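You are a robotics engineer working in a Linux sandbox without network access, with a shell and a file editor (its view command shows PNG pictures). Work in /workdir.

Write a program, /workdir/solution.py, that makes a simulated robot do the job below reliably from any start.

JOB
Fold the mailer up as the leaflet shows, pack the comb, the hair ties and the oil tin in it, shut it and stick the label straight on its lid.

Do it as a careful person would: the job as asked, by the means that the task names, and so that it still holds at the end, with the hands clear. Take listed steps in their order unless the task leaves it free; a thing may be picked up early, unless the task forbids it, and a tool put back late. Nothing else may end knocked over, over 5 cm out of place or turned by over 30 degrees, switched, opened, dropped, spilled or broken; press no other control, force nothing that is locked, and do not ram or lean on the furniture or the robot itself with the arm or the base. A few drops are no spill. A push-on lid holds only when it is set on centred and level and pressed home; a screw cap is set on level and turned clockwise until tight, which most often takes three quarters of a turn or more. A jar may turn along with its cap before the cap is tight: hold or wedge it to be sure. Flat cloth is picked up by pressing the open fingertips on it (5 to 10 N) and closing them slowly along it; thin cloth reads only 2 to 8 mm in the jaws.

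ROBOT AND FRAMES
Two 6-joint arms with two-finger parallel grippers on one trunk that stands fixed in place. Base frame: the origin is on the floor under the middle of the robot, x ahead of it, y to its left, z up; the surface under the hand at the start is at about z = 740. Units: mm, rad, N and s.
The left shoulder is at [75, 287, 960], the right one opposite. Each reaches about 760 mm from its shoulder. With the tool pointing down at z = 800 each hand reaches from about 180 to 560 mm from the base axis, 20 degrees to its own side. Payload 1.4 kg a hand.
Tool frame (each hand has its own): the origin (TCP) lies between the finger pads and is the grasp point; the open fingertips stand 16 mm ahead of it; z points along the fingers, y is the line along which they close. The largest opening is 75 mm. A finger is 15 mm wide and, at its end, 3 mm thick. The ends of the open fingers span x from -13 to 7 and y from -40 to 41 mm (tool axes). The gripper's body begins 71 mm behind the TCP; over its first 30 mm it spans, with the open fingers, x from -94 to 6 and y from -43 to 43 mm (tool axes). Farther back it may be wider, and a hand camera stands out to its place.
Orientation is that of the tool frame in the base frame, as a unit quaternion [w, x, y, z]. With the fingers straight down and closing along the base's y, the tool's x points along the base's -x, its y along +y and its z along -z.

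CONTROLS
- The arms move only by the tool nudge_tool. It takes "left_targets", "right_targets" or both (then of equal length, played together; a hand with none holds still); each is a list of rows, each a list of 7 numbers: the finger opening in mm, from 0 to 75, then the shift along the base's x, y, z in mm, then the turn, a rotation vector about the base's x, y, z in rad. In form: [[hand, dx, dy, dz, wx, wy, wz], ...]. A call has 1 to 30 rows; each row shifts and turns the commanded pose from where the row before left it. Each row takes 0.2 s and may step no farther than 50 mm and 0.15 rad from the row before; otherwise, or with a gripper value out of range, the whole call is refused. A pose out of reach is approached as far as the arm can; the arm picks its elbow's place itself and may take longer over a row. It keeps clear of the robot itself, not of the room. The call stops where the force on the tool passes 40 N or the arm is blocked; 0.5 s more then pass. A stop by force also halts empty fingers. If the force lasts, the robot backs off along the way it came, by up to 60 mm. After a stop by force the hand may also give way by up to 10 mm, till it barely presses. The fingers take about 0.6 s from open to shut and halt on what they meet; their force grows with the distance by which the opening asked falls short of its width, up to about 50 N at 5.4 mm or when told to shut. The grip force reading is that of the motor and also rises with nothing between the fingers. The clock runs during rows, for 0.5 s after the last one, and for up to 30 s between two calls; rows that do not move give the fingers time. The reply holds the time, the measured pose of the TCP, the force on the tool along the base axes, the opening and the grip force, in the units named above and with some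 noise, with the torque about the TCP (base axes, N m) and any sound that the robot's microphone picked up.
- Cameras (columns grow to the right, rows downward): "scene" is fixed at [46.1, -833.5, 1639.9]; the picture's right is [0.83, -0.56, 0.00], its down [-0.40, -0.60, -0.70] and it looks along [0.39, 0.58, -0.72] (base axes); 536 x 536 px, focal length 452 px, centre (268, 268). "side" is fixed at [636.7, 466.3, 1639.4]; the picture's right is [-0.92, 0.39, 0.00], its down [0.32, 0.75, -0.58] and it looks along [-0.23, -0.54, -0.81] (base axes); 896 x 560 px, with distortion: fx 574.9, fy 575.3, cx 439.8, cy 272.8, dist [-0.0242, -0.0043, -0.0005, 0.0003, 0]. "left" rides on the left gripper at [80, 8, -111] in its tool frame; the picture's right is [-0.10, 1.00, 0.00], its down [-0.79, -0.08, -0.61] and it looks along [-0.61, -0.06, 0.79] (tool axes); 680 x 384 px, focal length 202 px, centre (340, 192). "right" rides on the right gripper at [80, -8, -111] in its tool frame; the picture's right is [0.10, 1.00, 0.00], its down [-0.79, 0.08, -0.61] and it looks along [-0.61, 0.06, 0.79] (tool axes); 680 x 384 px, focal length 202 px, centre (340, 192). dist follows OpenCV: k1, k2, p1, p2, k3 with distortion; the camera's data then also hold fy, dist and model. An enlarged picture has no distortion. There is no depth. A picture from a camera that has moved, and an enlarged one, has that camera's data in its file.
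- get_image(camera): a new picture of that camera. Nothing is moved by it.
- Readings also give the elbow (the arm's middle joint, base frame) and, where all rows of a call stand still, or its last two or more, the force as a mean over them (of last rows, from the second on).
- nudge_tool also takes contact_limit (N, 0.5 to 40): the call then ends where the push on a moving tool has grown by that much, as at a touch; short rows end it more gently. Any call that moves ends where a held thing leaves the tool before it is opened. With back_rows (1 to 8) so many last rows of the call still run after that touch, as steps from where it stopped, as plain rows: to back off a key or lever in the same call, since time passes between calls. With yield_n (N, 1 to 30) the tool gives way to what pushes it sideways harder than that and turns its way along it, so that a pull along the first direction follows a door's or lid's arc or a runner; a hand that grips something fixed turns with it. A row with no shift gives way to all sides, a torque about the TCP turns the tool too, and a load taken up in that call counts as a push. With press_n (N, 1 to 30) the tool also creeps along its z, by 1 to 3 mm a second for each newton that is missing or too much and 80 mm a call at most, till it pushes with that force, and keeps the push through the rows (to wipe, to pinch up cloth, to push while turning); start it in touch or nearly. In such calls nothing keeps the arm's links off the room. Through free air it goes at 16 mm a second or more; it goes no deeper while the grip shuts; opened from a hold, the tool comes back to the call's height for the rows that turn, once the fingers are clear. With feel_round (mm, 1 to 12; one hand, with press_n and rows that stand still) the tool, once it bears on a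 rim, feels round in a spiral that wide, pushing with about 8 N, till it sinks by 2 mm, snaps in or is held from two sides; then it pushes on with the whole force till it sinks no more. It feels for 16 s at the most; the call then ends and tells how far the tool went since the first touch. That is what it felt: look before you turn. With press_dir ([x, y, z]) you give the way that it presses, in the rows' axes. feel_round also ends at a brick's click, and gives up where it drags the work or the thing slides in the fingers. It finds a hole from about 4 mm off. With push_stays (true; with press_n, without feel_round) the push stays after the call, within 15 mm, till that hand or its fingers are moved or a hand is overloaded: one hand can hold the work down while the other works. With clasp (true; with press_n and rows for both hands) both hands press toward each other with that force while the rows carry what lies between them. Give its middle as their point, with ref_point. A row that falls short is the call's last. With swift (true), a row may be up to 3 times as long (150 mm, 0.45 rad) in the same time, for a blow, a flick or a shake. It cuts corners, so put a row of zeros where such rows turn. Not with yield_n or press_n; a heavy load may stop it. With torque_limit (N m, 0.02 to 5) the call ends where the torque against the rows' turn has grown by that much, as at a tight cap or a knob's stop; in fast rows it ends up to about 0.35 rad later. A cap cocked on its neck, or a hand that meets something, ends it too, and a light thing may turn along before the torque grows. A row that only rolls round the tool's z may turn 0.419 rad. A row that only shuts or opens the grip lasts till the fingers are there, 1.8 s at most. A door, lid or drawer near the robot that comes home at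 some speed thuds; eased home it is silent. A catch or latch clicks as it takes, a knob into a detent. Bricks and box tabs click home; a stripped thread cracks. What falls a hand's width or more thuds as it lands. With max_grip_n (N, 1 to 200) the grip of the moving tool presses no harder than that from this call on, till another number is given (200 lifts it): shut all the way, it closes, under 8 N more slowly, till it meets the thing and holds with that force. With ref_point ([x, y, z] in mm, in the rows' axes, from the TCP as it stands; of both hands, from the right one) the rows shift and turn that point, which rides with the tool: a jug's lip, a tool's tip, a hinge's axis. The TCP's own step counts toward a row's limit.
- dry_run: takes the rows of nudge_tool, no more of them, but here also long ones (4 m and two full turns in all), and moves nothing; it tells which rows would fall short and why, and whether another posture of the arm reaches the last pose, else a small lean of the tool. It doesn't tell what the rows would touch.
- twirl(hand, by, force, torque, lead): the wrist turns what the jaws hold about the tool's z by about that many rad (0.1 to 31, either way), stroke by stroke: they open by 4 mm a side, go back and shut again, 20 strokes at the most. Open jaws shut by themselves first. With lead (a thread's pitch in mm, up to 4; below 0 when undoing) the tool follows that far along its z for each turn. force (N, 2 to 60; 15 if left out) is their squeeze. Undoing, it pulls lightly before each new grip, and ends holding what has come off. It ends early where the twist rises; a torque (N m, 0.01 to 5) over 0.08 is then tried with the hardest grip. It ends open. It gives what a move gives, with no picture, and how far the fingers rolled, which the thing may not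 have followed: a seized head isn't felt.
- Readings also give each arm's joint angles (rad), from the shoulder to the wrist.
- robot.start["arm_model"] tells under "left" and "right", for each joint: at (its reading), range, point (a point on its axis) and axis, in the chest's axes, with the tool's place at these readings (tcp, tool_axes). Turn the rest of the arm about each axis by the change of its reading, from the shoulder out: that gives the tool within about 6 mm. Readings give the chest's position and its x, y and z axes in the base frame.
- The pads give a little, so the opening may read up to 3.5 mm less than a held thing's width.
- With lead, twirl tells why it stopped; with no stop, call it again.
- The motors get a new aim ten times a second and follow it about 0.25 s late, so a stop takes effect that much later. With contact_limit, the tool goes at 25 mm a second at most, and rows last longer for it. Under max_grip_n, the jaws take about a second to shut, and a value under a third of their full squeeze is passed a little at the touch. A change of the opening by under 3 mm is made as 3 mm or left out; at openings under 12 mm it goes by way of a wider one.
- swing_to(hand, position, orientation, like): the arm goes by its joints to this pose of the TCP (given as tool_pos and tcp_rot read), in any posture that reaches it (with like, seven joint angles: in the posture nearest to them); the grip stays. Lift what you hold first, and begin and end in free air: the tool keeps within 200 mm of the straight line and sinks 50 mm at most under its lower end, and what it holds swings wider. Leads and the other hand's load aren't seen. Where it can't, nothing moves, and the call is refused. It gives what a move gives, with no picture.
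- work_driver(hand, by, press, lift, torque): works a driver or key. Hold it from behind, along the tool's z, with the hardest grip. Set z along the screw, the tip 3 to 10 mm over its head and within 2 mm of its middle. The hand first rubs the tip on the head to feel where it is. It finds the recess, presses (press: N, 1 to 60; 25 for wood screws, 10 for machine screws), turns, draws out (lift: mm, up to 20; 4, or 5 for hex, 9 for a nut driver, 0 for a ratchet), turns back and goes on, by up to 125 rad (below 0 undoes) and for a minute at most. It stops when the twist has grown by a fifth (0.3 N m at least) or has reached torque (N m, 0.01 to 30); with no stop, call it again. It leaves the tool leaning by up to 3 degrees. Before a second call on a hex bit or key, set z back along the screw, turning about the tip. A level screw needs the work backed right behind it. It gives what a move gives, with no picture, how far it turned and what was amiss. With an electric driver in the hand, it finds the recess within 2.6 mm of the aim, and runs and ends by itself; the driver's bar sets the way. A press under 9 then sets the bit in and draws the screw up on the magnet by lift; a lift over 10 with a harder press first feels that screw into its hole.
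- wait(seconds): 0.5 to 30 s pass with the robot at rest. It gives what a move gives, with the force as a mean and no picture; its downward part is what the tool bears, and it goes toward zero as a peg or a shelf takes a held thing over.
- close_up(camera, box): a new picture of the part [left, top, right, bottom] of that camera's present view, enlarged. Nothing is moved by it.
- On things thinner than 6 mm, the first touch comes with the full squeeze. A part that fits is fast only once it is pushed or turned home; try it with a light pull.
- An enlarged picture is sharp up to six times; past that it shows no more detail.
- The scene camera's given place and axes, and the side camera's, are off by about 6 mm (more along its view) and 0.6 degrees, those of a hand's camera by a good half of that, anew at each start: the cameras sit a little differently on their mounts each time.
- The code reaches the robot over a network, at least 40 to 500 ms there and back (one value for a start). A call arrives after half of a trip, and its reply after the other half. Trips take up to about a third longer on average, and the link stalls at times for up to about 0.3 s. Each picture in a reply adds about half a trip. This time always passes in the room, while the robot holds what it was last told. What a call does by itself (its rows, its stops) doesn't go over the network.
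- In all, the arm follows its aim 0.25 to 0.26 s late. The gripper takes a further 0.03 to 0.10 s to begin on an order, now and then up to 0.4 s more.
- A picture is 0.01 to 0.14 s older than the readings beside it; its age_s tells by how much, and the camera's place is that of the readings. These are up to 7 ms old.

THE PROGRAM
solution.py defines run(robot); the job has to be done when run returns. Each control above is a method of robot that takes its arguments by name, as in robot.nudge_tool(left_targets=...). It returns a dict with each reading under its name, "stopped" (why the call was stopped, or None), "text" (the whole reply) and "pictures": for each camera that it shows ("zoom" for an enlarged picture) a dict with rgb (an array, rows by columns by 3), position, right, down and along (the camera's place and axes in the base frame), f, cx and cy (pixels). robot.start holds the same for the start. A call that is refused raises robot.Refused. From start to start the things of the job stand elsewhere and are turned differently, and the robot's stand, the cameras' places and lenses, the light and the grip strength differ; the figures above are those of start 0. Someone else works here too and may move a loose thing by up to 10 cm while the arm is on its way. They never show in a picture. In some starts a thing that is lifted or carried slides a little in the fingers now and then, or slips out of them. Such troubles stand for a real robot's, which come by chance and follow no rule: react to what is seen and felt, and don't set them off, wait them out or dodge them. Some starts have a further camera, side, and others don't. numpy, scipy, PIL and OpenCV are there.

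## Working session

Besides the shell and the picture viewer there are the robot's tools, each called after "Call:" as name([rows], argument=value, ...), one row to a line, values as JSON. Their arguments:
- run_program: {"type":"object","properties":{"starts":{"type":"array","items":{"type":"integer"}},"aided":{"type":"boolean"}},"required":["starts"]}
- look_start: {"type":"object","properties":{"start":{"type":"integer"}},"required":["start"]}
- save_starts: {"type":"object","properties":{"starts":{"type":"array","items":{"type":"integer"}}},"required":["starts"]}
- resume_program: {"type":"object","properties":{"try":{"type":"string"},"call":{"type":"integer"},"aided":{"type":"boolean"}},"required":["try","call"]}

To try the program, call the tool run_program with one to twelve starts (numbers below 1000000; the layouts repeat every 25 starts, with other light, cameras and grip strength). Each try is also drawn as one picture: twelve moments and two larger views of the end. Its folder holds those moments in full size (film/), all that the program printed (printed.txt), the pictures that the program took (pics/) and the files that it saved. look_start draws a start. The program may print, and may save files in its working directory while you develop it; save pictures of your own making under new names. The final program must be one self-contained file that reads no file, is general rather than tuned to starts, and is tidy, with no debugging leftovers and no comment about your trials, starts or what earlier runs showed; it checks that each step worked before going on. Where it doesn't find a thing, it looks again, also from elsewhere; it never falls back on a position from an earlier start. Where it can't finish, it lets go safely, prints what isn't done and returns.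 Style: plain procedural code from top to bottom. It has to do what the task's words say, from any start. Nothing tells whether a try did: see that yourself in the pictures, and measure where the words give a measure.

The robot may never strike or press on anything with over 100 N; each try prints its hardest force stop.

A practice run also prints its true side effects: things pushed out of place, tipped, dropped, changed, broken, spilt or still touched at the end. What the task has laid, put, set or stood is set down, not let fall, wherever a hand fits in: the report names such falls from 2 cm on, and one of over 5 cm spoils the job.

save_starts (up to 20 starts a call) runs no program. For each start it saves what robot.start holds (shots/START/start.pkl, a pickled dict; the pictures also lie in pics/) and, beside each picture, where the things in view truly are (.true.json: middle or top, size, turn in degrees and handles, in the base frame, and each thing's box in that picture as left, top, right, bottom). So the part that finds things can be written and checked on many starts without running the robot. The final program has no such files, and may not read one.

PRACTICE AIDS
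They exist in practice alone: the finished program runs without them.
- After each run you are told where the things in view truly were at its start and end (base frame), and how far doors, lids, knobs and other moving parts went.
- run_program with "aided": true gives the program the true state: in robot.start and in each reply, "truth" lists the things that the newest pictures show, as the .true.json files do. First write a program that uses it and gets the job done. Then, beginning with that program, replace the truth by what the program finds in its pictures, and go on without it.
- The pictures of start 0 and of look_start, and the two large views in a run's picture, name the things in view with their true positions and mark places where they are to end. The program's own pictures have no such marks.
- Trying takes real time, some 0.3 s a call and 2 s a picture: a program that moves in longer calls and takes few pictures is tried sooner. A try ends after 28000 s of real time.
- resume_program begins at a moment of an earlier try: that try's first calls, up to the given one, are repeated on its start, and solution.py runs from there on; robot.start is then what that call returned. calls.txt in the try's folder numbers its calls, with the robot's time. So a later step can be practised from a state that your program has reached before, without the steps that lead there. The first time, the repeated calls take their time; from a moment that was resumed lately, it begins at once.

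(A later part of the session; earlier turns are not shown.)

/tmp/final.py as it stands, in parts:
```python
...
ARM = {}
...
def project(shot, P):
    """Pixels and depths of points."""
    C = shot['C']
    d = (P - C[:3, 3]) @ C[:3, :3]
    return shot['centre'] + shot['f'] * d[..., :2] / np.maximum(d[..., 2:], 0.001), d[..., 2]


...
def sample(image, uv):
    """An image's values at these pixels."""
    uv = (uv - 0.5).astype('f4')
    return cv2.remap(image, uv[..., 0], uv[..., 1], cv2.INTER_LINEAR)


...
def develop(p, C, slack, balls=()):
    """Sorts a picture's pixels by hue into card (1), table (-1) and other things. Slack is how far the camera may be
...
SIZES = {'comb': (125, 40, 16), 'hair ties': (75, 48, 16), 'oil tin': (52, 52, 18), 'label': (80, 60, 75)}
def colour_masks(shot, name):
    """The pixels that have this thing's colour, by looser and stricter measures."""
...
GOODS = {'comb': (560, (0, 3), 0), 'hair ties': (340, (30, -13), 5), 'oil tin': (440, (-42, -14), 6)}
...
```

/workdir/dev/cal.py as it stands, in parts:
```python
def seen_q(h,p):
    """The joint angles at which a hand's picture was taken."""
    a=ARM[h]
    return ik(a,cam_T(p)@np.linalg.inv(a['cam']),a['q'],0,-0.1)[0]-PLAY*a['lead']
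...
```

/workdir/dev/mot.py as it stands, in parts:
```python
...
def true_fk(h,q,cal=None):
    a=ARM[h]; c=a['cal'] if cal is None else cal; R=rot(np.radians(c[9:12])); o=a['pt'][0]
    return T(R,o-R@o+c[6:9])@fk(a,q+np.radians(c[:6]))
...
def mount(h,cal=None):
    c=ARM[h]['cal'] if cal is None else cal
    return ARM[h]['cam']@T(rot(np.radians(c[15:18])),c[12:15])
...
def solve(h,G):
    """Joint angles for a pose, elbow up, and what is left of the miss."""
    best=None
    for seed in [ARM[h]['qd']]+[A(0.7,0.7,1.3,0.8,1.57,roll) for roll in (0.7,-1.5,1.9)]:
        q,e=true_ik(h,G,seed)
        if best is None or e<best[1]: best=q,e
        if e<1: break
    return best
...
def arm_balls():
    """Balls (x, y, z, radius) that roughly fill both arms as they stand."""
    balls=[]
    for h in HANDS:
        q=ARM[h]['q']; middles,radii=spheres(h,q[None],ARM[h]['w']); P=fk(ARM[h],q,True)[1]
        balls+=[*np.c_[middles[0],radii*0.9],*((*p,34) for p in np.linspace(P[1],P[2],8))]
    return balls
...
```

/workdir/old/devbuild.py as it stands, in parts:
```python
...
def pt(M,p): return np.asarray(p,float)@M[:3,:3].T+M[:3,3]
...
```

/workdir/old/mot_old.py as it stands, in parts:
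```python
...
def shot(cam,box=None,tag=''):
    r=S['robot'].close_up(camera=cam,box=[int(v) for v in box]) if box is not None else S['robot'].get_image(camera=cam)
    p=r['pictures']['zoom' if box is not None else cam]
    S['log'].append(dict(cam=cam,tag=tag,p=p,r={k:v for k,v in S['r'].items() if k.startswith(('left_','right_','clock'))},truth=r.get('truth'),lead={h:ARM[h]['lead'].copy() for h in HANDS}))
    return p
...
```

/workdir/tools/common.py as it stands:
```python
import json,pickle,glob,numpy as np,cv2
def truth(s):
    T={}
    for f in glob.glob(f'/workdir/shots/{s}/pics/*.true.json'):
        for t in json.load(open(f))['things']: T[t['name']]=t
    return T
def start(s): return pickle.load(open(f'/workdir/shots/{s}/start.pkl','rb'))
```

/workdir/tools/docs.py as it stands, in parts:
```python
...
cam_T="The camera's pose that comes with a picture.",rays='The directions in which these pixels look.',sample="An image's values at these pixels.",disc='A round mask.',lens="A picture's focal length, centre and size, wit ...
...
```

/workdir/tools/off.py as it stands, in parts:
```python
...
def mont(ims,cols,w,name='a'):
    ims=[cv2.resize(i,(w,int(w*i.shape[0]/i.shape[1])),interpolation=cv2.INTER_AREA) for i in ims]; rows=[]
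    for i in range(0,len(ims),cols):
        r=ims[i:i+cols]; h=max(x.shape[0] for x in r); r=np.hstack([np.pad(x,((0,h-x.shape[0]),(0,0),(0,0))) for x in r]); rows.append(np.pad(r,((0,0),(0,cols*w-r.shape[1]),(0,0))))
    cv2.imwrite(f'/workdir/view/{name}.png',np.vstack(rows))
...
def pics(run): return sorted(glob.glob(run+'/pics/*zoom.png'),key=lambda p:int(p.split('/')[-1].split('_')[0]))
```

```bash
cd /workdir && sed -n 1,60p dev/vis.py; cat dev/cal.py; cat tools/sub.py; cat tools/mock.py
```

```text
def cam_T(p): return T(A([p['right'],p['down'],p['along']]).T,p['position'])
def project(shot,P):
    """Pixels and depths of points."""
    C=shot['C']; d=(P-C[:3,3])@C[:3,:3]
    return shot['centre']+shot['f']*d[...,:2]/np.maximum(d[...,2:],1e-3),d[...,2]
def rays(shot,uv):
    d=(uv-shot['centre'])/shot['f']
    return np.concatenate([d,np.ones_like(d[...,:1])],-1)@shot['C'][:3,:3].T
def on_level(shot,uv,z):
    """Where the rays of these pixels meet the level z."""
    d=rays(shot,uv); o=shot['C'][:3,3]
    return o+d*(z-o[2])/np.minimum(d[...,2:],-1e-3)
def sample(image,uv):
    uv=(uv-0.5).astype('f4')
    return cv2.remap(image,uv[...,0],uv[...,1],cv2.INTER_LINEAR)
def disc(radius): return cv2.getStructuringElement(cv2.MORPH_ELLIPSE,(2*int(radius)+1,)*2)
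def develop(p,C,slack,balls=()):
    """Sorts a picture's pixels by hue into card (1), table (-1) and other things.
    Slack is how far the camera may be off, and the balls stand for the arms."""
    rgb=cv2.GaussianBlur(p['rgb'].astype('f4'),(0,0),0.6); red,green,blue=cv2.split(rgb); warm,yellow=red-green,green-blue
    wood=(warm>0.14*red+2)&(yellow>0.65*warm)&(yellow<1.6*warm)&(red<235)
    ratio=float(np.median(yellow[wood]/warm[wood])) if wood.sum()>3000 else 1.
    burnt=np.clip((red-232)/16,0,1); burnt*=cv2.GaussianBlur(burnt,(0,0),4)>0.33
    warm=np.maximum(warm,0.23*green*burnt)
    pink=0.66*ratio*warm-yellow; tint=np.minimum(pink,warm-0.07*red)/(red+30)
    wood=(pink<0)&(warm>0.08*red)&(yellow<2.2*ratio*warm)
    shot=dict(lens(p,C),rgb=rgb,slack=slack,pink=pink,tint=tint)
    hidden=cv2.morphologyEx(((tint<0)&~wood).astype('u1'),cv2.MORPH_OPEN,disc(2+2.3*p['f']/max(C[2,3]-TABLE,120)))
    arms=covered(shot,balls)
    return dict(shot,arms=arms,clear=1-(cv2.dilate(hidden,disc(3))|arms).astype('f4'),kind=((tint>0)-(wood&(hidden==0)).astype('f4'))*(1-arms))
def lens(p,C): return dict(f=p['f'],centre=A(p['cx'],p['cy']),size=A(p['rgb'].shape[1::-1]),C=C)
def covered(shot,balls):
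    """The part of the picture that these balls hide."""
    mask=np.zeros(shot['size'][::-1].astype(int),'u1')
    for *middle,radius in balls:
        uv,depth=project(shot,A(middle))
        if depth>radius+15: cv2.circle(mask,tuple(uv.astype(int)),int(shot['f']*radius/depth),1,-1)
    return mask
def first_hit(frames,eye,P):
    """How far along the rays from the eye to these points, as a share, the nearest card lies."""
    o=np.einsum('ki,kij->kj',eye-frames[:,:3,3],frames[:,:3,:3])[:,None]; d=(P-eye)@frames[:,:3,:3]
    t=(1.5-o[...,2])/(d[...,2]+1e-9)
    hit=(panel_at(o[...,:2]+t[...,None]*d[...,:2])==np.arange(len(frames))[:,None])&(t>0)
    return np.where(hit,t,np.inf).min(0)
def contour(shot,frames,only=slice(None)):
    """Where the picture should show the card's colour end: points, their panels, pixels and outward directions."""
    eye=shot['C'][:3,3]; panel,cut=RIM_PANEL[only],RIM_CUT[only]; M=frames[panel]
    P=np.einsum('nij,nj->ni',M[:,:3,:2],RIM[only])+M[:,:3,3]+1.5*M[:,:3,2]; out=np.einsum('nij,nj->ni',M[:,:3,:2],RIM_OUT[only])
    far=np.linalg.norm(P-eye,axis=1); view=(P-eye)/far[:,None]; facing=(view*M[:,:3,2]).sum(1)
    face=-np.sign(facing)[:,None]*M[:,:3,2]; along=np.cross(face,out); across=np.cross(along,view)
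    across*=(np.sign((across*out).sum(1))/np.linalg.norm(across,axis=1))[:,None]
    P=P+1.5*np.where(cut[:,None],face,across); pixel=far/shot['f']; aside=across*(2*pixel+1.5)[:,None]
    band=cut&(-3*(face*across).sum(1)>1.5*pixel)&(first_hit(frames,eye,P-3*face+out)>1-1/far)
    inside,beyond=np.isfinite(first_hit(frames,eye,P-aside)),np.isfinite(first_hit(frames,eye,P+aside-3*face*band[:,None]))
    shown=first_hit(frames,eye,P+out*band[:,None])>1-3/far
    near,back=shown&inside&(band|~beyond),shown&band&beyond
    P=np.vstack([P[near],(P-3*face)[back]]); across=np.vstack([across[near],-across[back]]); along=np.vstack([along[near],along[back]])
    uv,depth=project(shot,P); normal=(project(shot,P+along)[0]-uv)[:,::-1]*(1,-1)
    normal*=(np.sign(((project(shot,P+across)[0]-uv)*normal).sum(1))/(np.linalg.norm(normal,axis=1)+1e-9))[:,None]
    use=(depth>30)&(uv>4).all(1)&(uv<shot['size']-4).all(1)
def seen_q(h,p):
    """The joint angles at which a hand's picture was taken."""
    a=ARM[h]
    return ik(a,cam_T(p)@np.linalg.inv(a['cam']),a['q'],0,-0.1)[0]-PLAY*a['lead']
def sight_blank(shot,B):
    """The camera's pose over the flat blank and that pose's covariance, or None."""
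    found=search_place([shot],B,{},45,8); shot=dict(shot,C=B@np.linalg.inv(found)@shot['C'])
    fit=refine([shot],B,{},{},dict(B=B,bends={},reach=1e-3),(14,9,5,3,3))
    if fit['count']>50 and fit['share']>0.6: return fit['shots'][0]['C'],fit['cover'][3:9,3:9]
def calibrate(views,B):
    """Fits the arms' errors to their cameras' views of the blank. Gives the blank's place."""
    prior=np.r_[[2.5]*6,5,5,5,.7,.7,.7,3,3,3,.35,.35,.35]; play=np.diag([.5,.5,.5,.15,.15,.15])**2
    weights=[np.linalg.cholesky(np.linalg.inv(cover+play)).T for _,_,_,cover in views]
    def misses(x):
        shift=nudged(B,*x[:3])@np.linalg.inv(B); cal=dict(left=x[3:21],right=x[21:]); out=[x[:3]/20,x[3:]/np.r_[prior,prior]]
        for (h,q,C,_),W in zip(views,weights):
            a,b=true_fk(h,q,cal[h])@mount(h,cal[h]),shift@C
            out.append(W@np.r_[a[:3,3]-b[:3,3],np.degrees(rvec(a[:3,:3]@b[:3,:3].T))])
        return np.concatenate(out)
    fit=least_squares(misses,np.r_[0,0,0,ARM['left']['cal'],ARM['right']['cal']],loss='soft_l1',f_scale=2,x_scale=np.r_[5,5,1,prior,prior],ftol=1e-4); x=fit.x
    ARM['left']['cal'],ARM['right']['cal']=x[3:21],x[21:]
    return nudged(B,*x[:3])
def sub(f,a,b):
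    f='/workdir/'+f; s=open(f).read(); assert s.count(a)==1,(f,s.count(a),a); open(f,'w').write(s.replace(a,b))
import sys,os; sys.path.insert(0,'/workdir/tools'); os.chdir('/tmp')
from common import *
exec(open('/workdir/old/devbuild.py').read())
np.set_printoptions(suppress=True,linewidth=200,precision=0)
VERB=os.environ.get('V'); W={}
PART=['tip']*10+['body']*3+['stalk']*2+['cam']+['motor']*2+['link']*7
def fresh(): W.update(j=(99,),plat=999,arm=999,link=(999,),block=(999,))
def say(*a):
    if VERB or a[0] in('IK short','route','FAILED') or os.environ.get('S') and a[0]=='slide': print('  ',*a)
def play(tracks,rest=2,**k):
    for h,t in tracks.items():
        a=ARM[h]; Q=A([x[0] for x in t]); m=np.degrees(np.minimum(Q-a['lo'],a['hi']-Q)).min(0)
        W['j']=min(W['j'],(round(m.min()),h[0],int(m.argmin())+1)); g=k.get('max_grip_n',200); who=sys._getframe(2).f_code.co_name
        a.update(q=Q[-1],qd=Q[-1],w=t[-1][1],push=t[-1][2],pivot=t[-1][3])
        if who=='take_up' and t[-1][1]==0: S['w']=SIZES[sys._getframe(2).f_locals['name']][1]
        elif t[-1][1]>3 and h=='left': S['w']=0
        S['r'][h+'_finger_force']=10; S['r'][h+'_width']=max(t[-1][1],50 if g==13 else 2.5,S.get('w',0)*(h=='left')); S['time']+=0.2*(len(t)+rest)/len(tracks)+.7
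        ld=a['load']; a['load']=[]; C,r=spheres(h,Q,a['w']); a['load']=ld; o=OTHER[h]; D,s=spheres(o,ARM[o]['q'][None],ARM[o]['w'])
        W['plat']=min(W['plat'],(distance(C,[PLATFORM])-r).min())
        if len(tracks)==1: W['arm']=min(W['arm'],((np.linalg.norm(C[:,:,None]-D[0],axis=-1)-s).min(-1)-r).min())
        for n,b in [(n,(S['B']@panel_frame(n,S['bends']),(*p[3].min(0),0),(*p[3].max(0),3))) for n,p in PANELS.items()]+[('table',(np.eye(4),(-999,-999,0),(1999,999,740)))]:
            d=(distance(C,[b])-r)[:,10:].min(0); W['link']=min(W['link'],(round(d.min()),h[0],PART[10+d.argmin()],nm(n)))
        for n,b in zip(('feeder','label','leaflet'),S['blocks']):
            d=(distance(C,[b])-r).min(0); W['block']=min(W['block'],(round(d.min()),h[0],PART[d.argmin()],n))
    return True
def rep(tag,h,*a):
    who=sys._getframe(1).f_code.co_name
    if VERB or W['j'][0]<2 or W['plat']<24 or W['arm']<8 or W['block'][0]<10 and 'label' not in who or W['link'][0]<int(os.environ.get('L',-99)):
        print('  %-22s'%(who+':'+tag),h[0],np.degrees(ARM[h]['q']) if VERB else '','j%s plat %d arm %d link %s block %s'%(W['j'],W['plat'],W['arm'],W['link'],W['block']))
    fresh()
GOOD={('front',18):24,('front',48):54,('front',80):88,('back',35):42,('back',78):84,('flap',45):50,('lid',78):91,('flap',80):88}
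def look(expected={},free=(),reach=8):
    for n,(g,_) in expected.items():
        k=n if isinstance(n,str) else n[0]; S['bends'][n]=GOOD.get((k,g),{('wing',45):56,('wing',90):101,('outer',70):90,('outer',85):90}.get((k,g),g))
    S['time']+=1.3; return S['B']
def find(name,near=None,free=()): return near if near is not None else S['goods'][name]
_drag=drag
def drag(h,B1,down=0):
    if os.environ.get('S'): print('  drag',h,B1[:2,3],round(heading(B1[:3,0])))
    _drag(h,B1,down)
def hold(s): S['time']+=s
def trim(*a,**k): pass
def mark(*a): pass
def label_truth(*a): pass
def snaps(*a): return []
def see_label(F): return np.zeros(3),0
def label_roll(F,free): return float(os.environ.get('ROLL',0))*(S.setdefault('rolls',[]).append(1) or len(S['rolls'])==1)
def fold_sides(): S['bends'].update({(n,s):0 for s in (1,-1) for n in ('outer',)}); fold_side('right'); fold_side('left')
def stick_label(): lay_label(); press_label()
def to_end(): S['B']=station(393,-30,-55); S['bends']={**UP,'lid':90,'flap':90,**side_bends(1,90,90,90),**side_bends(-1,90,90,90),**{(n,s):90 for n in ('wing','front ear','back ear') for s in (1,-1)}}
def goods_truth(*a): pass
def packed(n): return True
def rp(tag,h): rep(tag,h)
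_ps=press_side
def press_side(h,y): _ps(h,y); S['clicks']+=2
def init(s):
    class R: start=globals()['start'](s); Refused=KeyError
    S.clear(); setup(R); t=truth(s); P=lambda n:station(*t[n]['centre'][:2],t[n]['yaw']); S['B']=P('mailer'); S['time']=0
    for h in HANDS: q,e=solve(h,REST[h]['G']); ARM[h].update(q=q,qd=q)
    S['edge']={11:station(370,0,45),23:station(277,0,0)}.get(s%25,station(200,0,0)); S['goods']={n:P(n) for n in GOODS}; find_feeder(P('label')); fresh()
if __name__=='__main__':
    names=sys.argv[1].split(';' if ';' in sys.argv[1] else ',')
    for s in map(int,sys.argv[2:]):
        init(s); t0=time.process_time(); print('layout',s)
        try:
            for n in names: eval(n if '(' in n else n+'()')
        except RuntimeError as e: print('  FAILED',e,[f.name for f in traceback.extract_tb(e.__traceback__)][1:])
        if VERB or os.environ.get('S'): print('  cpu %.0f time %.0f'%(time.process_time()-t0,S['time']),[np.r_[F[:2,3],heading(F[:3,0])] for F in S['goods'].values()])
```

```bash
cd /workdir && python3 tools/log.py 091_start521 'the front wall' | cut -c1-220 | head -70
```

```text
== 091_start521
142/187 MARK the front wall cpu 9 20:57:08
145/187 slide [308.2 -60.6] -117.7 [375. 50.] -50.0 {'left': (-110, 20), 'right': (110, 20)}
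159/210 LOOK4 scrilesi r18 n55 s0.06 b1.6 mv [24 -29 -3] err [17 46 33] 
163/210 LOOK5 scrilesi r55 n827 s0.95 b0.9 mv [-16 -56 -36] err [1 1 0] 
167/210 slide [322.5 26.2] -86.4 [375. 50.] -50.0 {'left': (-120, 90), 'right': (110, -20)}
180/232 LOOK8 scrilesi r18 n832 s0.94 b0.9 mv [-8 -9 -7] err [0 0 0] 
184/232 slide [362.9 50.6] -56.9 [375. 50.] -50.0 {'left': (-120, 90), 'right': (0, -90)}
197/248 LOOK11 scrilesi r18 n890 s0.93 b0.9 mv [-3 -2 -2] err [1 0 0] 
213/268 closed -4,-89,-1 e -4,-5,-2 F -2,3,27 w 66.9 6.0 B 0,-2,0 
214/269 closed -3,-89,-1 e -3,-3,-1 F -1,3,26 w 64.5 8.8 B -1,-3,0 
215/271 lifted -3,-86,1 e -3,0,-2 F 1,0,20 w 64.2 7.0 B -1,-3,0 fw=3
216/277 grip -3,-86,1 e -3,0,-2 F 1,0,19 w 63.9 13.2 B -1,-3,0 fw=3
218/285 rolled -1,-79,17 e -1,5,-4 F -3,0,18 w 43.5 0.0 B 0,-1,0 fw=9
225/298 LOOK14 scrilesi r8 n739 s0.92 b0.9 mv [0 -1 0] err [0 0 0] front 9(0)/9
238/310 closed -5,-88,-1 e -5,-3,-2 F 1,2,27 w 68.7 10.9 B 1,-1,1 fw=6
239/312 lifted -5,-85,1 e -5,0,-2 F 2,1,20 w 68.1 7.8 B 1,-1,1 fw=9
240/318 grip -5,-86,1 e -5,-1,-2 F 2,1,20 w 67.5 14.1 B 1,-1,1 fw=9
241/323 STOPPED stopped in row 26 (left hand): the force on the tool passed its limit at 40 N (the reading
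242/326 rolled -1,-77,16 e -1,7,-5 F -4,1,20 w 44.7 0.0 B 1,1,0 fw=15
249/339 LOOK17 scrilesi r8 n749 s0.91 b0.9 mv [1 0 0] err [0 -1 0] front 15(0)/15
256/348 anchor l [43 41 2] e [-7 1 -1] F [-3 1 25] w 0.0 o [2 2 1] B [0 1 0] fw=15
262/355 under r [77 -124 10] e [-2 -3 -1] F [0 -3 2] w 0.0 o [-6 1 -1] B [0 1 0] fw=14
263/358 STOPPED stopped in row 15 (left hand): the force on the tool passed its limit at 40 N (the reading
264/360 pushed r [88 -105 26] e [10 -54 -32] F [0 -16 5] w 0.0 o [-4 7 -1] B [3 9 3] fw=26
273/376 LOOK20 scrilesi r8 n792 s0.95 b0.9 mv [4 8 3] err [1 0 0] front 15(0)/15
280/384 anchor l [43 34 2] e [-7 -6 -1] F [-3 0 24] w 0.0 o [0 2 6] B [-1 0 0] fw=15
286/391 under r [78 -124 12] e [0 -3 2] F [0 -3 2] w 0.0 o [-7 -7 -1] B [-1 0 0] fw=15
287/394 STOPPED stopped in row 14 (left hand): the force on the tool passed its limit at 40 N (the reading
288/397 pushed r [89 -109 20] e [11 -58 -38] F [-1 -17 5] w 0.0 o [-6 1 -1] B [2 7 3] fw=20
297/412 LOOK23 scrilesi r8 n785 s0.95 b0.9 mv [3 7 3] err [1 0 0] front 16(0)/16
304/420 anchor l [44 33 2] e [-6 -7 -1] F [-2 1 24] w 0.0 o [1 3 6] B [-1 0 0] fw=16
310/428 under r [79 -124 11] e [1 -3 0] F [0 -3 1] w 0.0 o [-6 -7 -1] B [0 0 0] fw=15
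311/432 STOPPED stopped in row 17 (left hand): the force on the tool passed its limit at 40 N (the reading
312/433 pushed r [88 -105 25] e [10 -54 -34] F [1 -16 6] w 0.0 o [-5 2 -1] B [1 8 3] fw=24
317/450 RESYNC 9.7
323/452 LOOK26 scrilesi r8 n775 s0.95 b0.9 mv [2 8 3] err [1 0 0] front 16(0)/16
330/460 anchor l [44 33 2] e [-6 -7 -1] F [0 1 23] w 0.0 o [0 1 -1] B [-1 0 0] fw=16
336/468 under r [79 -123 10] e [1 -3 -2] F [-1 -3 1] w 0.0 o [-6 -8 -1] B [0 0 0] fw=16
337/471 STOPPED stopped in row 15 (left hand): the force on the tool passed its limit at 40 N (the reading
338/473 pushed r [86 -110 18] e [8 -59 -40] F [1 -16 5] w 0.0 o [-6 -1 0] B [1 7 2] fw=20
347/489 LOOK29 scrilesi r8 n778 s0.95 b0.9 mv [2 6 2] err [0 0 0] front 17(0)/17
354/497 anchor l [43 33 3] e [-7 -7 0] F [-2 1 25] w 0.0 o [1 3 6] B [0 0 0] fw=17
360/504 under r [76 -123 13] e [-2 -3 1] F [1 -3 1] w 0.0 o [-7 -7 -1] B [0 0 0] fw=17
361/508 STOPPED stopped in row 15 (left hand): the force on the tool passed its limit at 40 N (the reading
362/510 pushed r [83 -111 19] e [5 -60 -39] F [1 -17 5] w 0.0 o [-7 -1 -1] B [2 6 2] fw=19
371/526 LOOK32 scrilesi r8 n773 s0.95 b0.9 mv [2 6 2] err [1 0 1] front 18(0)/18
378/534 anchor l [41 32 2] e [-9 -8 -1] F [-3 1 25] w 0.0 o [-1 0 4] B [0 -1 -1] fw=18
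384/541 under r [76 -123 13] e [-2 -3 0] F [0 -3 0] w 0.0 o [-8 -9 -1] B [0 0 0] fw=18
385/545 pushed r [78 -59 53] e [0 -8 -5] F [-1 -5 1] w 0.0 o [-8 -7 -1] B [0 1 0] fw=91
394/561 LOOK35 scrilesi r8 n892 s0.93 b0.9 mv [1 1 0] err [1 0 0] front 51(0)/51
394/561 IK short left 52.9 [347.8 -53.2 840.4] [59.8 83.8 3.9 86.3 126.9 28.4]
394/561 FAILED raise_front the left hand cannot reach its work ['raise_front', 'overbend_front', 'swing', 'insist']
406/575 LOOK36 scrilesi r30 n954 s0.95 b0.9 mv [0 0 0] err [1 0 0] front 51(0)
406/575 IK short left 52.2 [347.9 -53. 840.5] [59.7 83.8 3.9 86.3 126.8 28.3]
406/575 FAILED raise_front the left hand cannot reach its work ['raise_front', 'overbend_front', 'swing', 'insist']
```

```bash
cd /workdir && python3 tools/log.py 091_start502 'putting the goods aside' | cut -c1-200 | head -40; grep -h PACKED runs/08[5-9]*/out.txt runs/09*/out.txt | awk '{print $3,$NF}' | sort | awk '{a[$1]=a[$1]" "$2} END{for(k in a) print k,a[k]}'; python3 tools/log.py 091_start500 packing | cut -c1-200 | head -40
```

```text
== 091_start502
84/110 MARK putting the goods aside cpu 7 20:54:51
89/118 FOUND hair ties [449.2 201.3] 127 mis 3.2 err [-5 -2 -1] pic 64
92/127 got hair ties l [-327 134 6] e [-1 0 -1] F [-1 2 1] w 47.2 o [-1 3 5] B [0 0 0] 
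95/134 set hair ties l [-580 25 7] e [1 -3 1] F [1 0 4] w 47.2 o [-1 3 5] B [0 0 0] 
101/137 FOUND hair ties [338.6 449.5] 9 mis 1.3 err [-4 1 179] pic 68
106/143 FOUND comb [495.9 97. ] 160 mis 5.9 err [-8 -1 -1] pic 72
111/155 got comb l [-223 184 11] e [0 2 4] F [1 0 0] w 38.9 o [-1 4 5] B [0 0 0] 
114/163 set comb l [-583 235 17] e [0 -3 11] F [-1 -1 8] w 38.9 o [-1 3 5] B [0 0 0] 
120/166 FOUND comb [541.5 440.9] 9 mis 2.4 err [0 11 178] pic 76
125/171 FOUND oil tin [646.8 67.3] 56 mis 1.2 err [-4 -8 -52] pic 80
128/184 got oil tin l [-193 336 7] e [2 3 0] F [-2 -5 1] w 0.0 o [-1 3 5] B [0 0 0] 
134/188 FOUND oil tin [741.6 32.8] 137 mis 3.5 err [-9 -7 29] pic 84
134/188 FAILED clear_table the oil tin is out of reach ['clear_table', 'park', 'draw_in', 'insist']
146/203 FAILED clear_table the oil tin is out of reach ['clear_table', 'park', 'draw_in', 'insist']
148/208 IK short left 2.1 [299.3 329.8 1011.3] [-2.9 3.1 95.6 86.3 93.4 -21.5]
hair  84.32531 85.04991 85.054794 85.269966 85.78885 86.59299 86.62988 86.757484 87.328125 87.48763 87.71355 87.78613 88.4986 88.72254 88.746635 89.594406 89.607635 89.75 89.81532 89.90907 90.043076 90.35894 91.101456 91.15798 91.23741 91.72819 91.91146
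oil  152.7595 155.25177 158.60994 159.51353 160.64453 162.1884 164.22762 166.3671 166.39021 186.70387 67.24818 72.02958 72.55599 72.570145 75.26812 76.52075 77.402115 77.737114 78.492805 79.77085 79.85392 80.434364 80.79856 80.80737 81.43881 83.46185 83.91489
comb  56.203754 60.40195 61.518127 62.60344 64.29211 64.39578 66.44039 66.83273 68.850006 69.673744 69.78125 69.83078 69.92601 72.197655 72.879684 73.337975 73.75391 73.94868 74.68953 74.74249 75.06773 77.76891 78.57789 79.54531 79.79578 79.92875 83.57453 90.331635
== 091_start500
577/948 MARK packing cpu 36 21:15:56
584/956 wall r [59 -61 40] e [1 0 -2] F [2 0 4] w 2.5 o [2 0 1] B [2 0 -1] bw=89 fw=89
586/962 dragged r [60 -62 41] e [2 -1 -1] F [1 0 3] w 2.5 o [2 -1 2] B [4 -3 -1] bw=89 fw=89
594/969 LOOK55 scrilesi r8 n1042 s0.89 b1.1 mv [3 -3 0] err [-1 -1 0] 
599/974 FOUND comb [565.4 458.9] 10 mis 9.7 err [7 1 0] pic 303
604/983 got comb l [-128 457 15] e [4 4 8] F [-4 -6 16] w 74.5 o [-1 -1 0] B [1 1 0] fw=89
628/1000 FOUND comb [521.8 401.3] 10 mis 2.7 err [4 3 0] pic 323
633/1005 FOUND comb [525.3 400.3] 10 mis 8.5 err [7 2 0] pic 327
637/1015 got comb l [-122 381 7] e [1 -1 0] F [0 0 0] w 39.2 o [-2 -3 -1] B [1 1 0] bw=89 fw=89
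646/1030 set l [2 -2 9] e [0 -5 -1] F [1 2 6] w 39.2 o [-2 -3 -1] B [1 1 0] bw=89 fw=89
651/1042 pushed l [3 15 9] e [1 -5 -2] F [0 -1 1] w 0.0 o [-2 -3 -1] B [2 2 0] bw=89 fw=89
654/1046 PACKED comb 69.78125
654/1046 IN comb [-11 36 2] 751.0 0
660/1054 FOUND hair ties [350.3 456. ] 10 mis 6.1 err [4 1 0] pic 336
664/1064 got hair ties l [-289 305 6] e [0 0 -1] F [0 -2 1] w 47.2 o [-3 -4 -1] B [2 2 0] fw=89
666/1074 STOPPED stopped in row 30 (left hand): the held thing left the tool; the commanded pose is now the
666/1074 TEXT ['heard: thud']
696/1102 FAILED pack the hair ties is not to be seen ['pack', 'find']
722/1134 LOOK60 scrilesi r15 n861 s0.89 b1.1 mv [2 -9 0] err [-1 0 0] 
736/1146 LOOK62 scrilesi r15 n917 s0.85 b1.1 mv [6 -22 -8] err [-1 0 0] 
743/1155 wall r [57 -60 42] e [-1 1 0] F [1 0 4] w 2.5 o [0 -1 -1] B [1 1 0] bw=90 fw=89
745/1159 dragged r [59 -61 46] e [1 -1 4] F [3 1 7] w 2.5 o [0 -1 -1] B [4 -3 -1] bw=90 fw=90
753/1167 LOOK64 scrilesi r8 n905 s0.89 b1.2 mv [3 -2 -1] err [-1 0 0] 
771/1178 FOUND hair ties [391.3 -13.2] 38 mis 10.6 err [-7 -20 -11] pic 404
772/1185 RESYNC 8.8
786/1187 route first left 33.0 [3.2 53.4]
805/1212 FAILED pack the hair ties is not to be seen ['pack', 'take_up', 'find']
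```

```bash
cd /workdir && python3 - <<'E'
import sys; sys.path.insert(0,'tools')
from common import *
import numpy as np
for s in range(25):
    try: t=truth(s)
    except Exception as e: print(s,e); continue
    print(s,[(n,int(np.hypot(t[n]['centre'][0]-60,t[n]['centre'][1]-300)),[int(v) for v in t[n]['centre'][:2]]) for n in ('comb','hair ties','oil tin')])
E
grep -h "draw \|drawn" runs/08[5-9]*/out.txt runs/09*/out.txt | cut -c1-120 | head -30
```

```text
0 [('comb', 636, [609, -22]), ('hair ties', 220, [272, 241]), ('oil tin', 450, [508, 249])]
1 [('comb', 519, [575, 231]), ('hair ties', 346, [382, 171]), ('oil tin', 344, [404, 289])]
2 [('comb', 456, [474, 107]), ('hair ties', 379, [429, 211]), ('oil tin', 606, [624, 78])]
3 [('comb', 311, [359, 211]), ('hair ties', 452, [512, 306]), ('oil tin', 502, [543, 161])]
4 [('comb', 592, [647, 220]), ('hair ties', 346, [401, 236]), ('oil tin', 483, [521, 155])]
5 [('comb', 655, [708, 198]), ('hair ties', 502, [546, 173]), ('oil tin', 495, [555, 290])]
6 [('comb', 501, [561, 274]), ('hair ties', 294, [353, 330]), ('oil tin', 384, [438, 227])]
7 [('comb', 602, [662, 291]), ('hair ties', 432, [491, 330]), ('oil tin', 616, [620, 42])]
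8 [('comb', 194, [252, 272]), ('hair ties', 387, [445, 343]), ('oil tin', 268, [319, 370])]
9 [('comb', 474, [534, 287]), ('hair ties', 652, [685, 111]), ('oil tin', 289, [349, 300])]
10 [('comb', 364, [423, 330]), ('hair ties', 569, [624, 222]), ('oil tin', 421, [471, 206])]
11 [('comb', 291, [299, 467]), ('hair ties', 515, [494, 578]), ('oil tin', 356, [247, 603])]
12 [('comb', 614, [674, 303]), ('hair ties', 374, [432, 342]), ('oil tin', 624, [653, 105])]
13 [('comb', 607, [667, 275]), ('hair ties', 572, [625, 391]), ('oil tin', 318, [351, 429])]
14 [('comb', 539, [593, 216]), ('hair ties', 422, [472, 206]), ('oil tin', 287, [342, 245])]
15 [('comb', 543, [603, 293]), ('hair ties', 247, [307, 278]), ('oil tin', 494, [532, 446])]
16 [('comb', 464, [498, 144]), ('hair ties', 314, [356, 193]), ('oil tin', 613, [628, 67])]
17 [('comb', 435, [478, 421]), ('hair ties', 393, [452, 268]), ('oil tin', 572, [627, 221])]
18 [('comb', 372, [428, 242]), ('hair ties', 483, [537, 376]), ('oil tin', 616, [629, 63])]
19 [('comb', 484, [544, 324]), ('hair ties', 299, [359, 296]), ('oil tin', 454, [495, 170])]
20 [('comb', 610, [654, 158]), ('hair ties', 338, [397, 272]), ('oil tin', 441, [494, 217])]
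21 [('comb', 550, [577, 112]), ('hair ties', 268, [326, 265]), ('oil tin', 466, [526, 315])]
22 [('comb', 559, [619, 320]), ('hair ties', 387, [435, 397]), ('oil tin', 305, [360, 240])]
23 [('comb', 729, [789, 334]), ('hair ties', 484, [533, 404]), ('oil tin', 664, [710, 163])]
24 [('comb', 569, [629, 298]), ('hair ties', 331, [371, 415]), ('oil tin', 669, [713, 153])]
113/145 draw 49 l [-313  375    6] e [4 1 0] F [ 0 -3  2] w 0.0 o [2 3 5] B [0 0 0] 
114/148 drawn l [-309  315    8] e [2 1 2] F [-1  4 -1] w 0.0 o [2 4 5] B [0 0 0] 
112/169 draw 49 l [-249  201    2] e [ 4  0 -4] F [-1  0  2] w 0.0 o [-4  5  1] B [0 0 0] 
113/172 drawn l [-250  143    6] e [3 2 0] F [ 0  3 -1] w 0.0 o [-4  5  1] B [0 0 0] 
98/122 draw 110 l [-248 -133   16] e [-5  0 10] F [6 1 4] w 0.0 o [-4 -2  3] B [0 1 0] 
99/126 drawn l [-134 -112   19] e [-8 -3 13] F [-3 -1 -2] w 0.0 o [-4 -2  3] B [54 34 10] 
130/166 draw 50 l [ -32 -282    4] e [ 0  2 -2] F [1 1 2] w 0.0 o [-5 -3  4] B [56 35 10] 
131/169 drawn l [  17 -252    6] e [ 0 -1  0] F [-2 -2 -2] w 0.0 o [-5 -3  4] B [56 35 10] 
127/177 draw 80 l [-212  320   10] e [5 3 4] F [-2 -5  3] w 0.0 o [-2  3  3] B [0 0 0] 
128/180 drawn l [-219  235   13] e [1 7 7] F [ 1  4 -1] w 0.0 o [-2  3  3] B [0 0 0] 
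112/144 draw 49 l [-403  214    1] e [ 1 -2 -5] F [ 0 -1  3] w 0.0 o [0 2 3] B [0 0 0] 
113/147 drawn l [-390  159    7] e [1 1 1] F [ 0  3 -1] w 0.0 o [0 2 2] B [0 0 0] 
125/157 draw 50 l [-389  166    4] e [ 1  0 -2] F [-1  0  1] w 0.0 o [0 3 3] B [0 0 0] 
126/160 drawn l [-379  109    8] e [0 2 2] F [-1  3 -1] w 0.0 o [0 3 3] B [0 0 0] 
111/173 draw 80 l [-189  429   10] e [1 2 4] F [-3 -6  2] w 0.0 o [ 1 -4 -1] B [0 0 0] 
112/176 drawn l [-225  348   11] e [-1  5  4] F [1 4 0] w 0.0 o [ 1 -4 -1] B [0 0 0] 
124/190 draw 50 l [-223  347    4] e [ 2  0 -2] F [1 1 2] w 0.0 o [ 1 -4 -1] B [0 0 0] 
125/193 drawn l [-246  294    6] e [2 2 0] F [ 2  5 -2] w 0.0 o [ 1 -4 -1] B [0 0 0] 
121/171 draw 80 l [ 282 -190    7] e [-2 -1  1] F [-1  4  2] w 0.0 o [ 1 -2  3] B [0 0 0] 
122/175 drawn l [ 309 -112   17] e [ 0 -8 11] F [ 1 -4  0] w 0.0 o [ 1 -2  3] B [0 0 0] 
134/187 draw 50 l [ 302 -128    5] e [-1  1 -1] F [0 3 1] w 0.0 o [ 1 -3  3] B [0 0 0] 
135/190 drawn l [298 -76  14] e [ 0 -6  8] F [ 0 -5  0] w 0.0 o [ 1 -3  3] B [0 0 0] 
147/202 draw 50 l [296 -85   5] e [-1  1 -1] F [1 1 2] w 0.0 o [ 1 -3  3] B [0 0 0] 
148/205 drawn l [292 -34  14] e [ 2 -6  8] F [ 1 -4 -1] w 0.0 o [ 1 -3  3] B [-9 12  3] 
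96/122 draw 140 l [-302  373    6] e [ 2  0 -3] F [ 0 -2  3] w 39.3 o [0 5 1] B [0 0 0] 
97/127 drawn l [-287  235    8] e [ 1  2 -1] F [ 0  3 -2] w 39.3 o [0 5 1] B [0 0 0] 
128/162 draw 79 l [-129  391    9] e [6 3 3] F [-2 -4  2] w 0.0 o [0 6 1] B [0 0 0] 
129/166 drawn l [-151  304    9] e [2 4 3] F [ 0  4 -1] w 0.0 o [0 6 2] B [0 0 0] 
114/152 draw 79 l [-213  318   11] e [5 2 5] F [ 0 -2  1] w 0.0 o [-2  3  2] B [0 0 0] 
115/156 drawn l [-222  232   12] e [-1  5  6] F [ 1  4 -1] w 0.0 o [-2  3  2] B [0 0 0] 
```

```bash
cd /workdir && cat tools/off.py | head -30; ls runs/091_start501 | head -30; grep -c . runs/091_start501/calls.txt; grep PACKED runs/091*/out.txt
```

```text
import sys; sys.path.insert(0,'/workdir/tools')
from common import *
exec(open('/workdir/old/devbuild.py').read())
np.set_printoptions(suppress=True,linewidth=200,precision=1)
class R_: start=start(22)
setup(R_)
def say(*a): print(*a)
def draw(shot,B,bends,k=1):
    im=cv2.resize(shot['rgb'][...,::-1].astype('u1'),None,fx=k,fy=k,interpolation=cv2.INTER_CUBIC); im[cv2.resize(shot['clear'],None,fx=k,fy=k)<.5]//=2
    P,panel,uv,n=contour(shot,panel_frames(B,bends))
    if len(P):
        off,ok=find_edges(shot,uv,n,3)
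        for u,o,f in zip(uv,off,ok): cv2.circle(im,tuple(((u*k-.5)*16).astype(int)),20,(0,0,255) if not f else (0,255,0) if abs(o)<1.3 else (255,100,0),-1,cv2.LINE_AA,4)
    return im
def mont(ims,cols,w,name='a'):
    ims=[cv2.resize(i,(w,int(w*i.shape[0]/i.shape[1])),interpolation=cv2.INTER_AREA) for i in ims]; rows=[]
    for i in range(0,len(ims),cols):
        r=ims[i:i+cols]; h=max(x.shape[0] for x in r); r=np.hstack([np.pad(x,((0,h-x.shape[0]),(0,0),(0,0))) for x in r]); rows.append(np.pad(r,((0,0),(0,cols*w-r.shape[1]),(0,0))))
    cv2.imwrite(f'/workdir/view/{name}.png',np.vstack(rows))
import glob
def looks(run):
    run='/workdir/runs/'+run; f=open(run+'/looks.pkl','rb'); Ls=[]; P=pics(run)
    while 1:
        try: L=pickle.load(f)
        except EOFError: break
        for k,s in enumerate(L['shots']): s['file']=P[L['npic']-len(L['shots'])+k]
        Ls.append(L)
    return Ls
def reshoot(L):
    return [dict(develop(dict(rgb=cv2.imread(s['file'])[...,::-1],f=s['f'],cx=s['centre'][0],cy=s['centre'][1]),C,s['slack'],L['balls']),name=s['name']) for s in L['shots'] for C in [T(s['C'][:3,:3],s['C'][:3,3])]]
calls.txt
film
film.png
labels.pkl
looks.pkl
mark_end.pkl
mark_finding_the_things.pkl
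mark_laying_the_label.pkl
mark_packing.pkl
mark_pressing_the_label_down.pkl
mark_putting_the_goods_aside.pkl
mark_shutting_the_lid.pkl
mark_the_back_wall.pkl
mark_the_front_wall.pkl
mark_the_left_side.pkl
mark_the_right_side.pkl
mark_the_wings.pkl
out.txt
pics
printed.txt
solution.py
831
runs/091_start500/out.txt:654/1046 PACKED comb 69.78125
runs/091_start501/out.txt:561/858 PACKED comb 64.29211
runs/091_start501/out.txt:582/895 PACKED hair ties 86.59299
runs/091_start501/out.txt:604/932 PACKED oil tin 67.24818
runs/091_start503/out.txt:634/1273 PACKED comb 60.40195
runs/091_start503/out.txt:657/1321 PACKED hair ties 87.78613
runs/091_start503/out.txt:676/1365 PACKED oil tin 77.737114
runs/091_start504/out.txt:604/949 PACKED comb 66.44039
runs/091_start504/out.txt:629/991 PACKED hair ties 88.4986
runs/091_start504/out.txt:652/1030 PACKED oil tin 79.85392
runs/091_start505/out.txt:650/1000 PACKED comb 68.850006
runs/091_start505/out.txt:671/1038 PACKED hair ties 90.043076
runs/091_start505/out.txt:692/1075 PACKED oil tin 78.492805
runs/091_start506/out.txt:562/888 PACKED comb 73.94868
runs/091_start506/out.txt:583/925 PACKED hair ties 87.48763
runs/091_start506/out.txt:604/961 PACKED oil tin 79.77085
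runs/091_start516/out.txt:562/1036 PACKED comb 74.74249
runs/091_start516/out.txt:586/1082 PACKED hair ties 90.35894
runs/091_start516/out.txt:648/1189 PACKED oil tin 80.434364
```

```bash
cd /workdir && cat > /tmp/t5.py <<'E'
exec(open('/workdir/tools/off.py').read())
import json,os
ims=[]
for run in sorted(glob.glob('/workdir/runs/08[78]_*')+glob.glob('/workdir/runs/091_*')):
    if not os.path.exists(run+'/out.txt'): continue
    L=[l for l in open(run+'/out.txt') if 'PACKED' in l]
    if len(L)!=3 or not os.path.exists(run+'/mark_the_wings.pkl'): continue
    arm,st,tr=pickle.load(open(run+'/mark_the_wings.pkl','rb')); ARM.update(arm); S.update(st)
    calls=[l.split() for l in open(run+'/calls.txt')]; P=pics(run); out=[]
    if not P: continue
    for l in L:
        n=int(l.split('/')[0]); k=sum(c[3]=='close_up' for c in calls[:n]); fn=P[k-1]; h='left'
        j=json.load(open(fn[:-4]+'.json')); p=dict(j,rgb=cv2.imread(fn)[...,::-1])
        ARM[h]['lead']*=0; ARM[h]['w']=75; ARM[h]['q']=solve(h,cam_T(p)@np.linalg.inv(ARM[h]['cam']))[0]; q=seen_q(h,p); shot=develop(p,true_fk(h,q)@mount(h),(1,1),arm_balls())
        r=[]; im=p['rgb'][...,::-1].copy()
        for name in GOODS:
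            length,breadth,height=SIZES[name]; floor=pt(S['B'],np.mgrid[-88:88:2,-58:58:2,height+3:height+4][...,0].transpose(1,2,0))
            mask=colour_masks(shot,name)[0]&(shot['arms']==0)
            if name=='oil tin': mask&=~colour_masks(shot,'hair ties')[0]; im[mask&(np.indices(mask.shape).sum(0)%6==0)]=(255,0,0)
            r.append(int(sample(mask.astype('f4'),project(shot,floor)[0]).sum()*400/length/breadth))
        out.append(r)
        if out[-1][2]>120 and len(ims)<4 or len(out)==2 and r[2]>30 and len(ims)<4: ims.append(im)
    print(run[-12:],out)
if ims: mont(ims,2,500)
E
python3 /tmp/t5.py
```

```text
088_start300 [[81, 0, 0], [63, 85, 14], [103, 88, 75]]
088_start301 [[72, 0, 0], [56, 87, 16], [88, 88, 75]]
088_start302 [[76, 0, 0], [57, 90, 12], [75, 98, 72]]
088_start303 [[83, 0, 0], [68, 88, 12], [98, 90, 72]]
088_start304 [[83, 0, 0], [66, 83, 14], [102, 84, 79]]
088_start305 [[84, 0, 0], [67, 85, 16], [99, 87, 84]]
088_start307 [[83, 0, 0], [63, 88, 14], [86, 90, 82]]
088_start308 [[67, 0, 0], [53, 87, 13], [87, 83, 75]]
088_start313 [[76, 0, 0], [62, 91, 12], [95, 92, 80]]
088_start322 [[86, 0, 0], [65, 92, 8], [97, 98, 71]]
088_start323 [[83, 0, 0], [66, 91, 13], [89, 93, 84]]
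091_start501 [[69, 0, 0], [53, 88, 12], [86, 93, 68]]
091_start503 [[66, 0, 0], [48, 88, 13], [84, 95, 78]]
091_start504 [[71, 0, 0], [57, 86, 13], [89, 87, 80]]
091_start505 [[72, 0, 0], [56, 88, 13], [92, 93, 79]]
091_start506 [[81, 0, 0], [63, 88, 12], [97, 93, 84]]
091_start516 [[81, 0, 0], [61, 91, 14], [93, 95, 78]]
```

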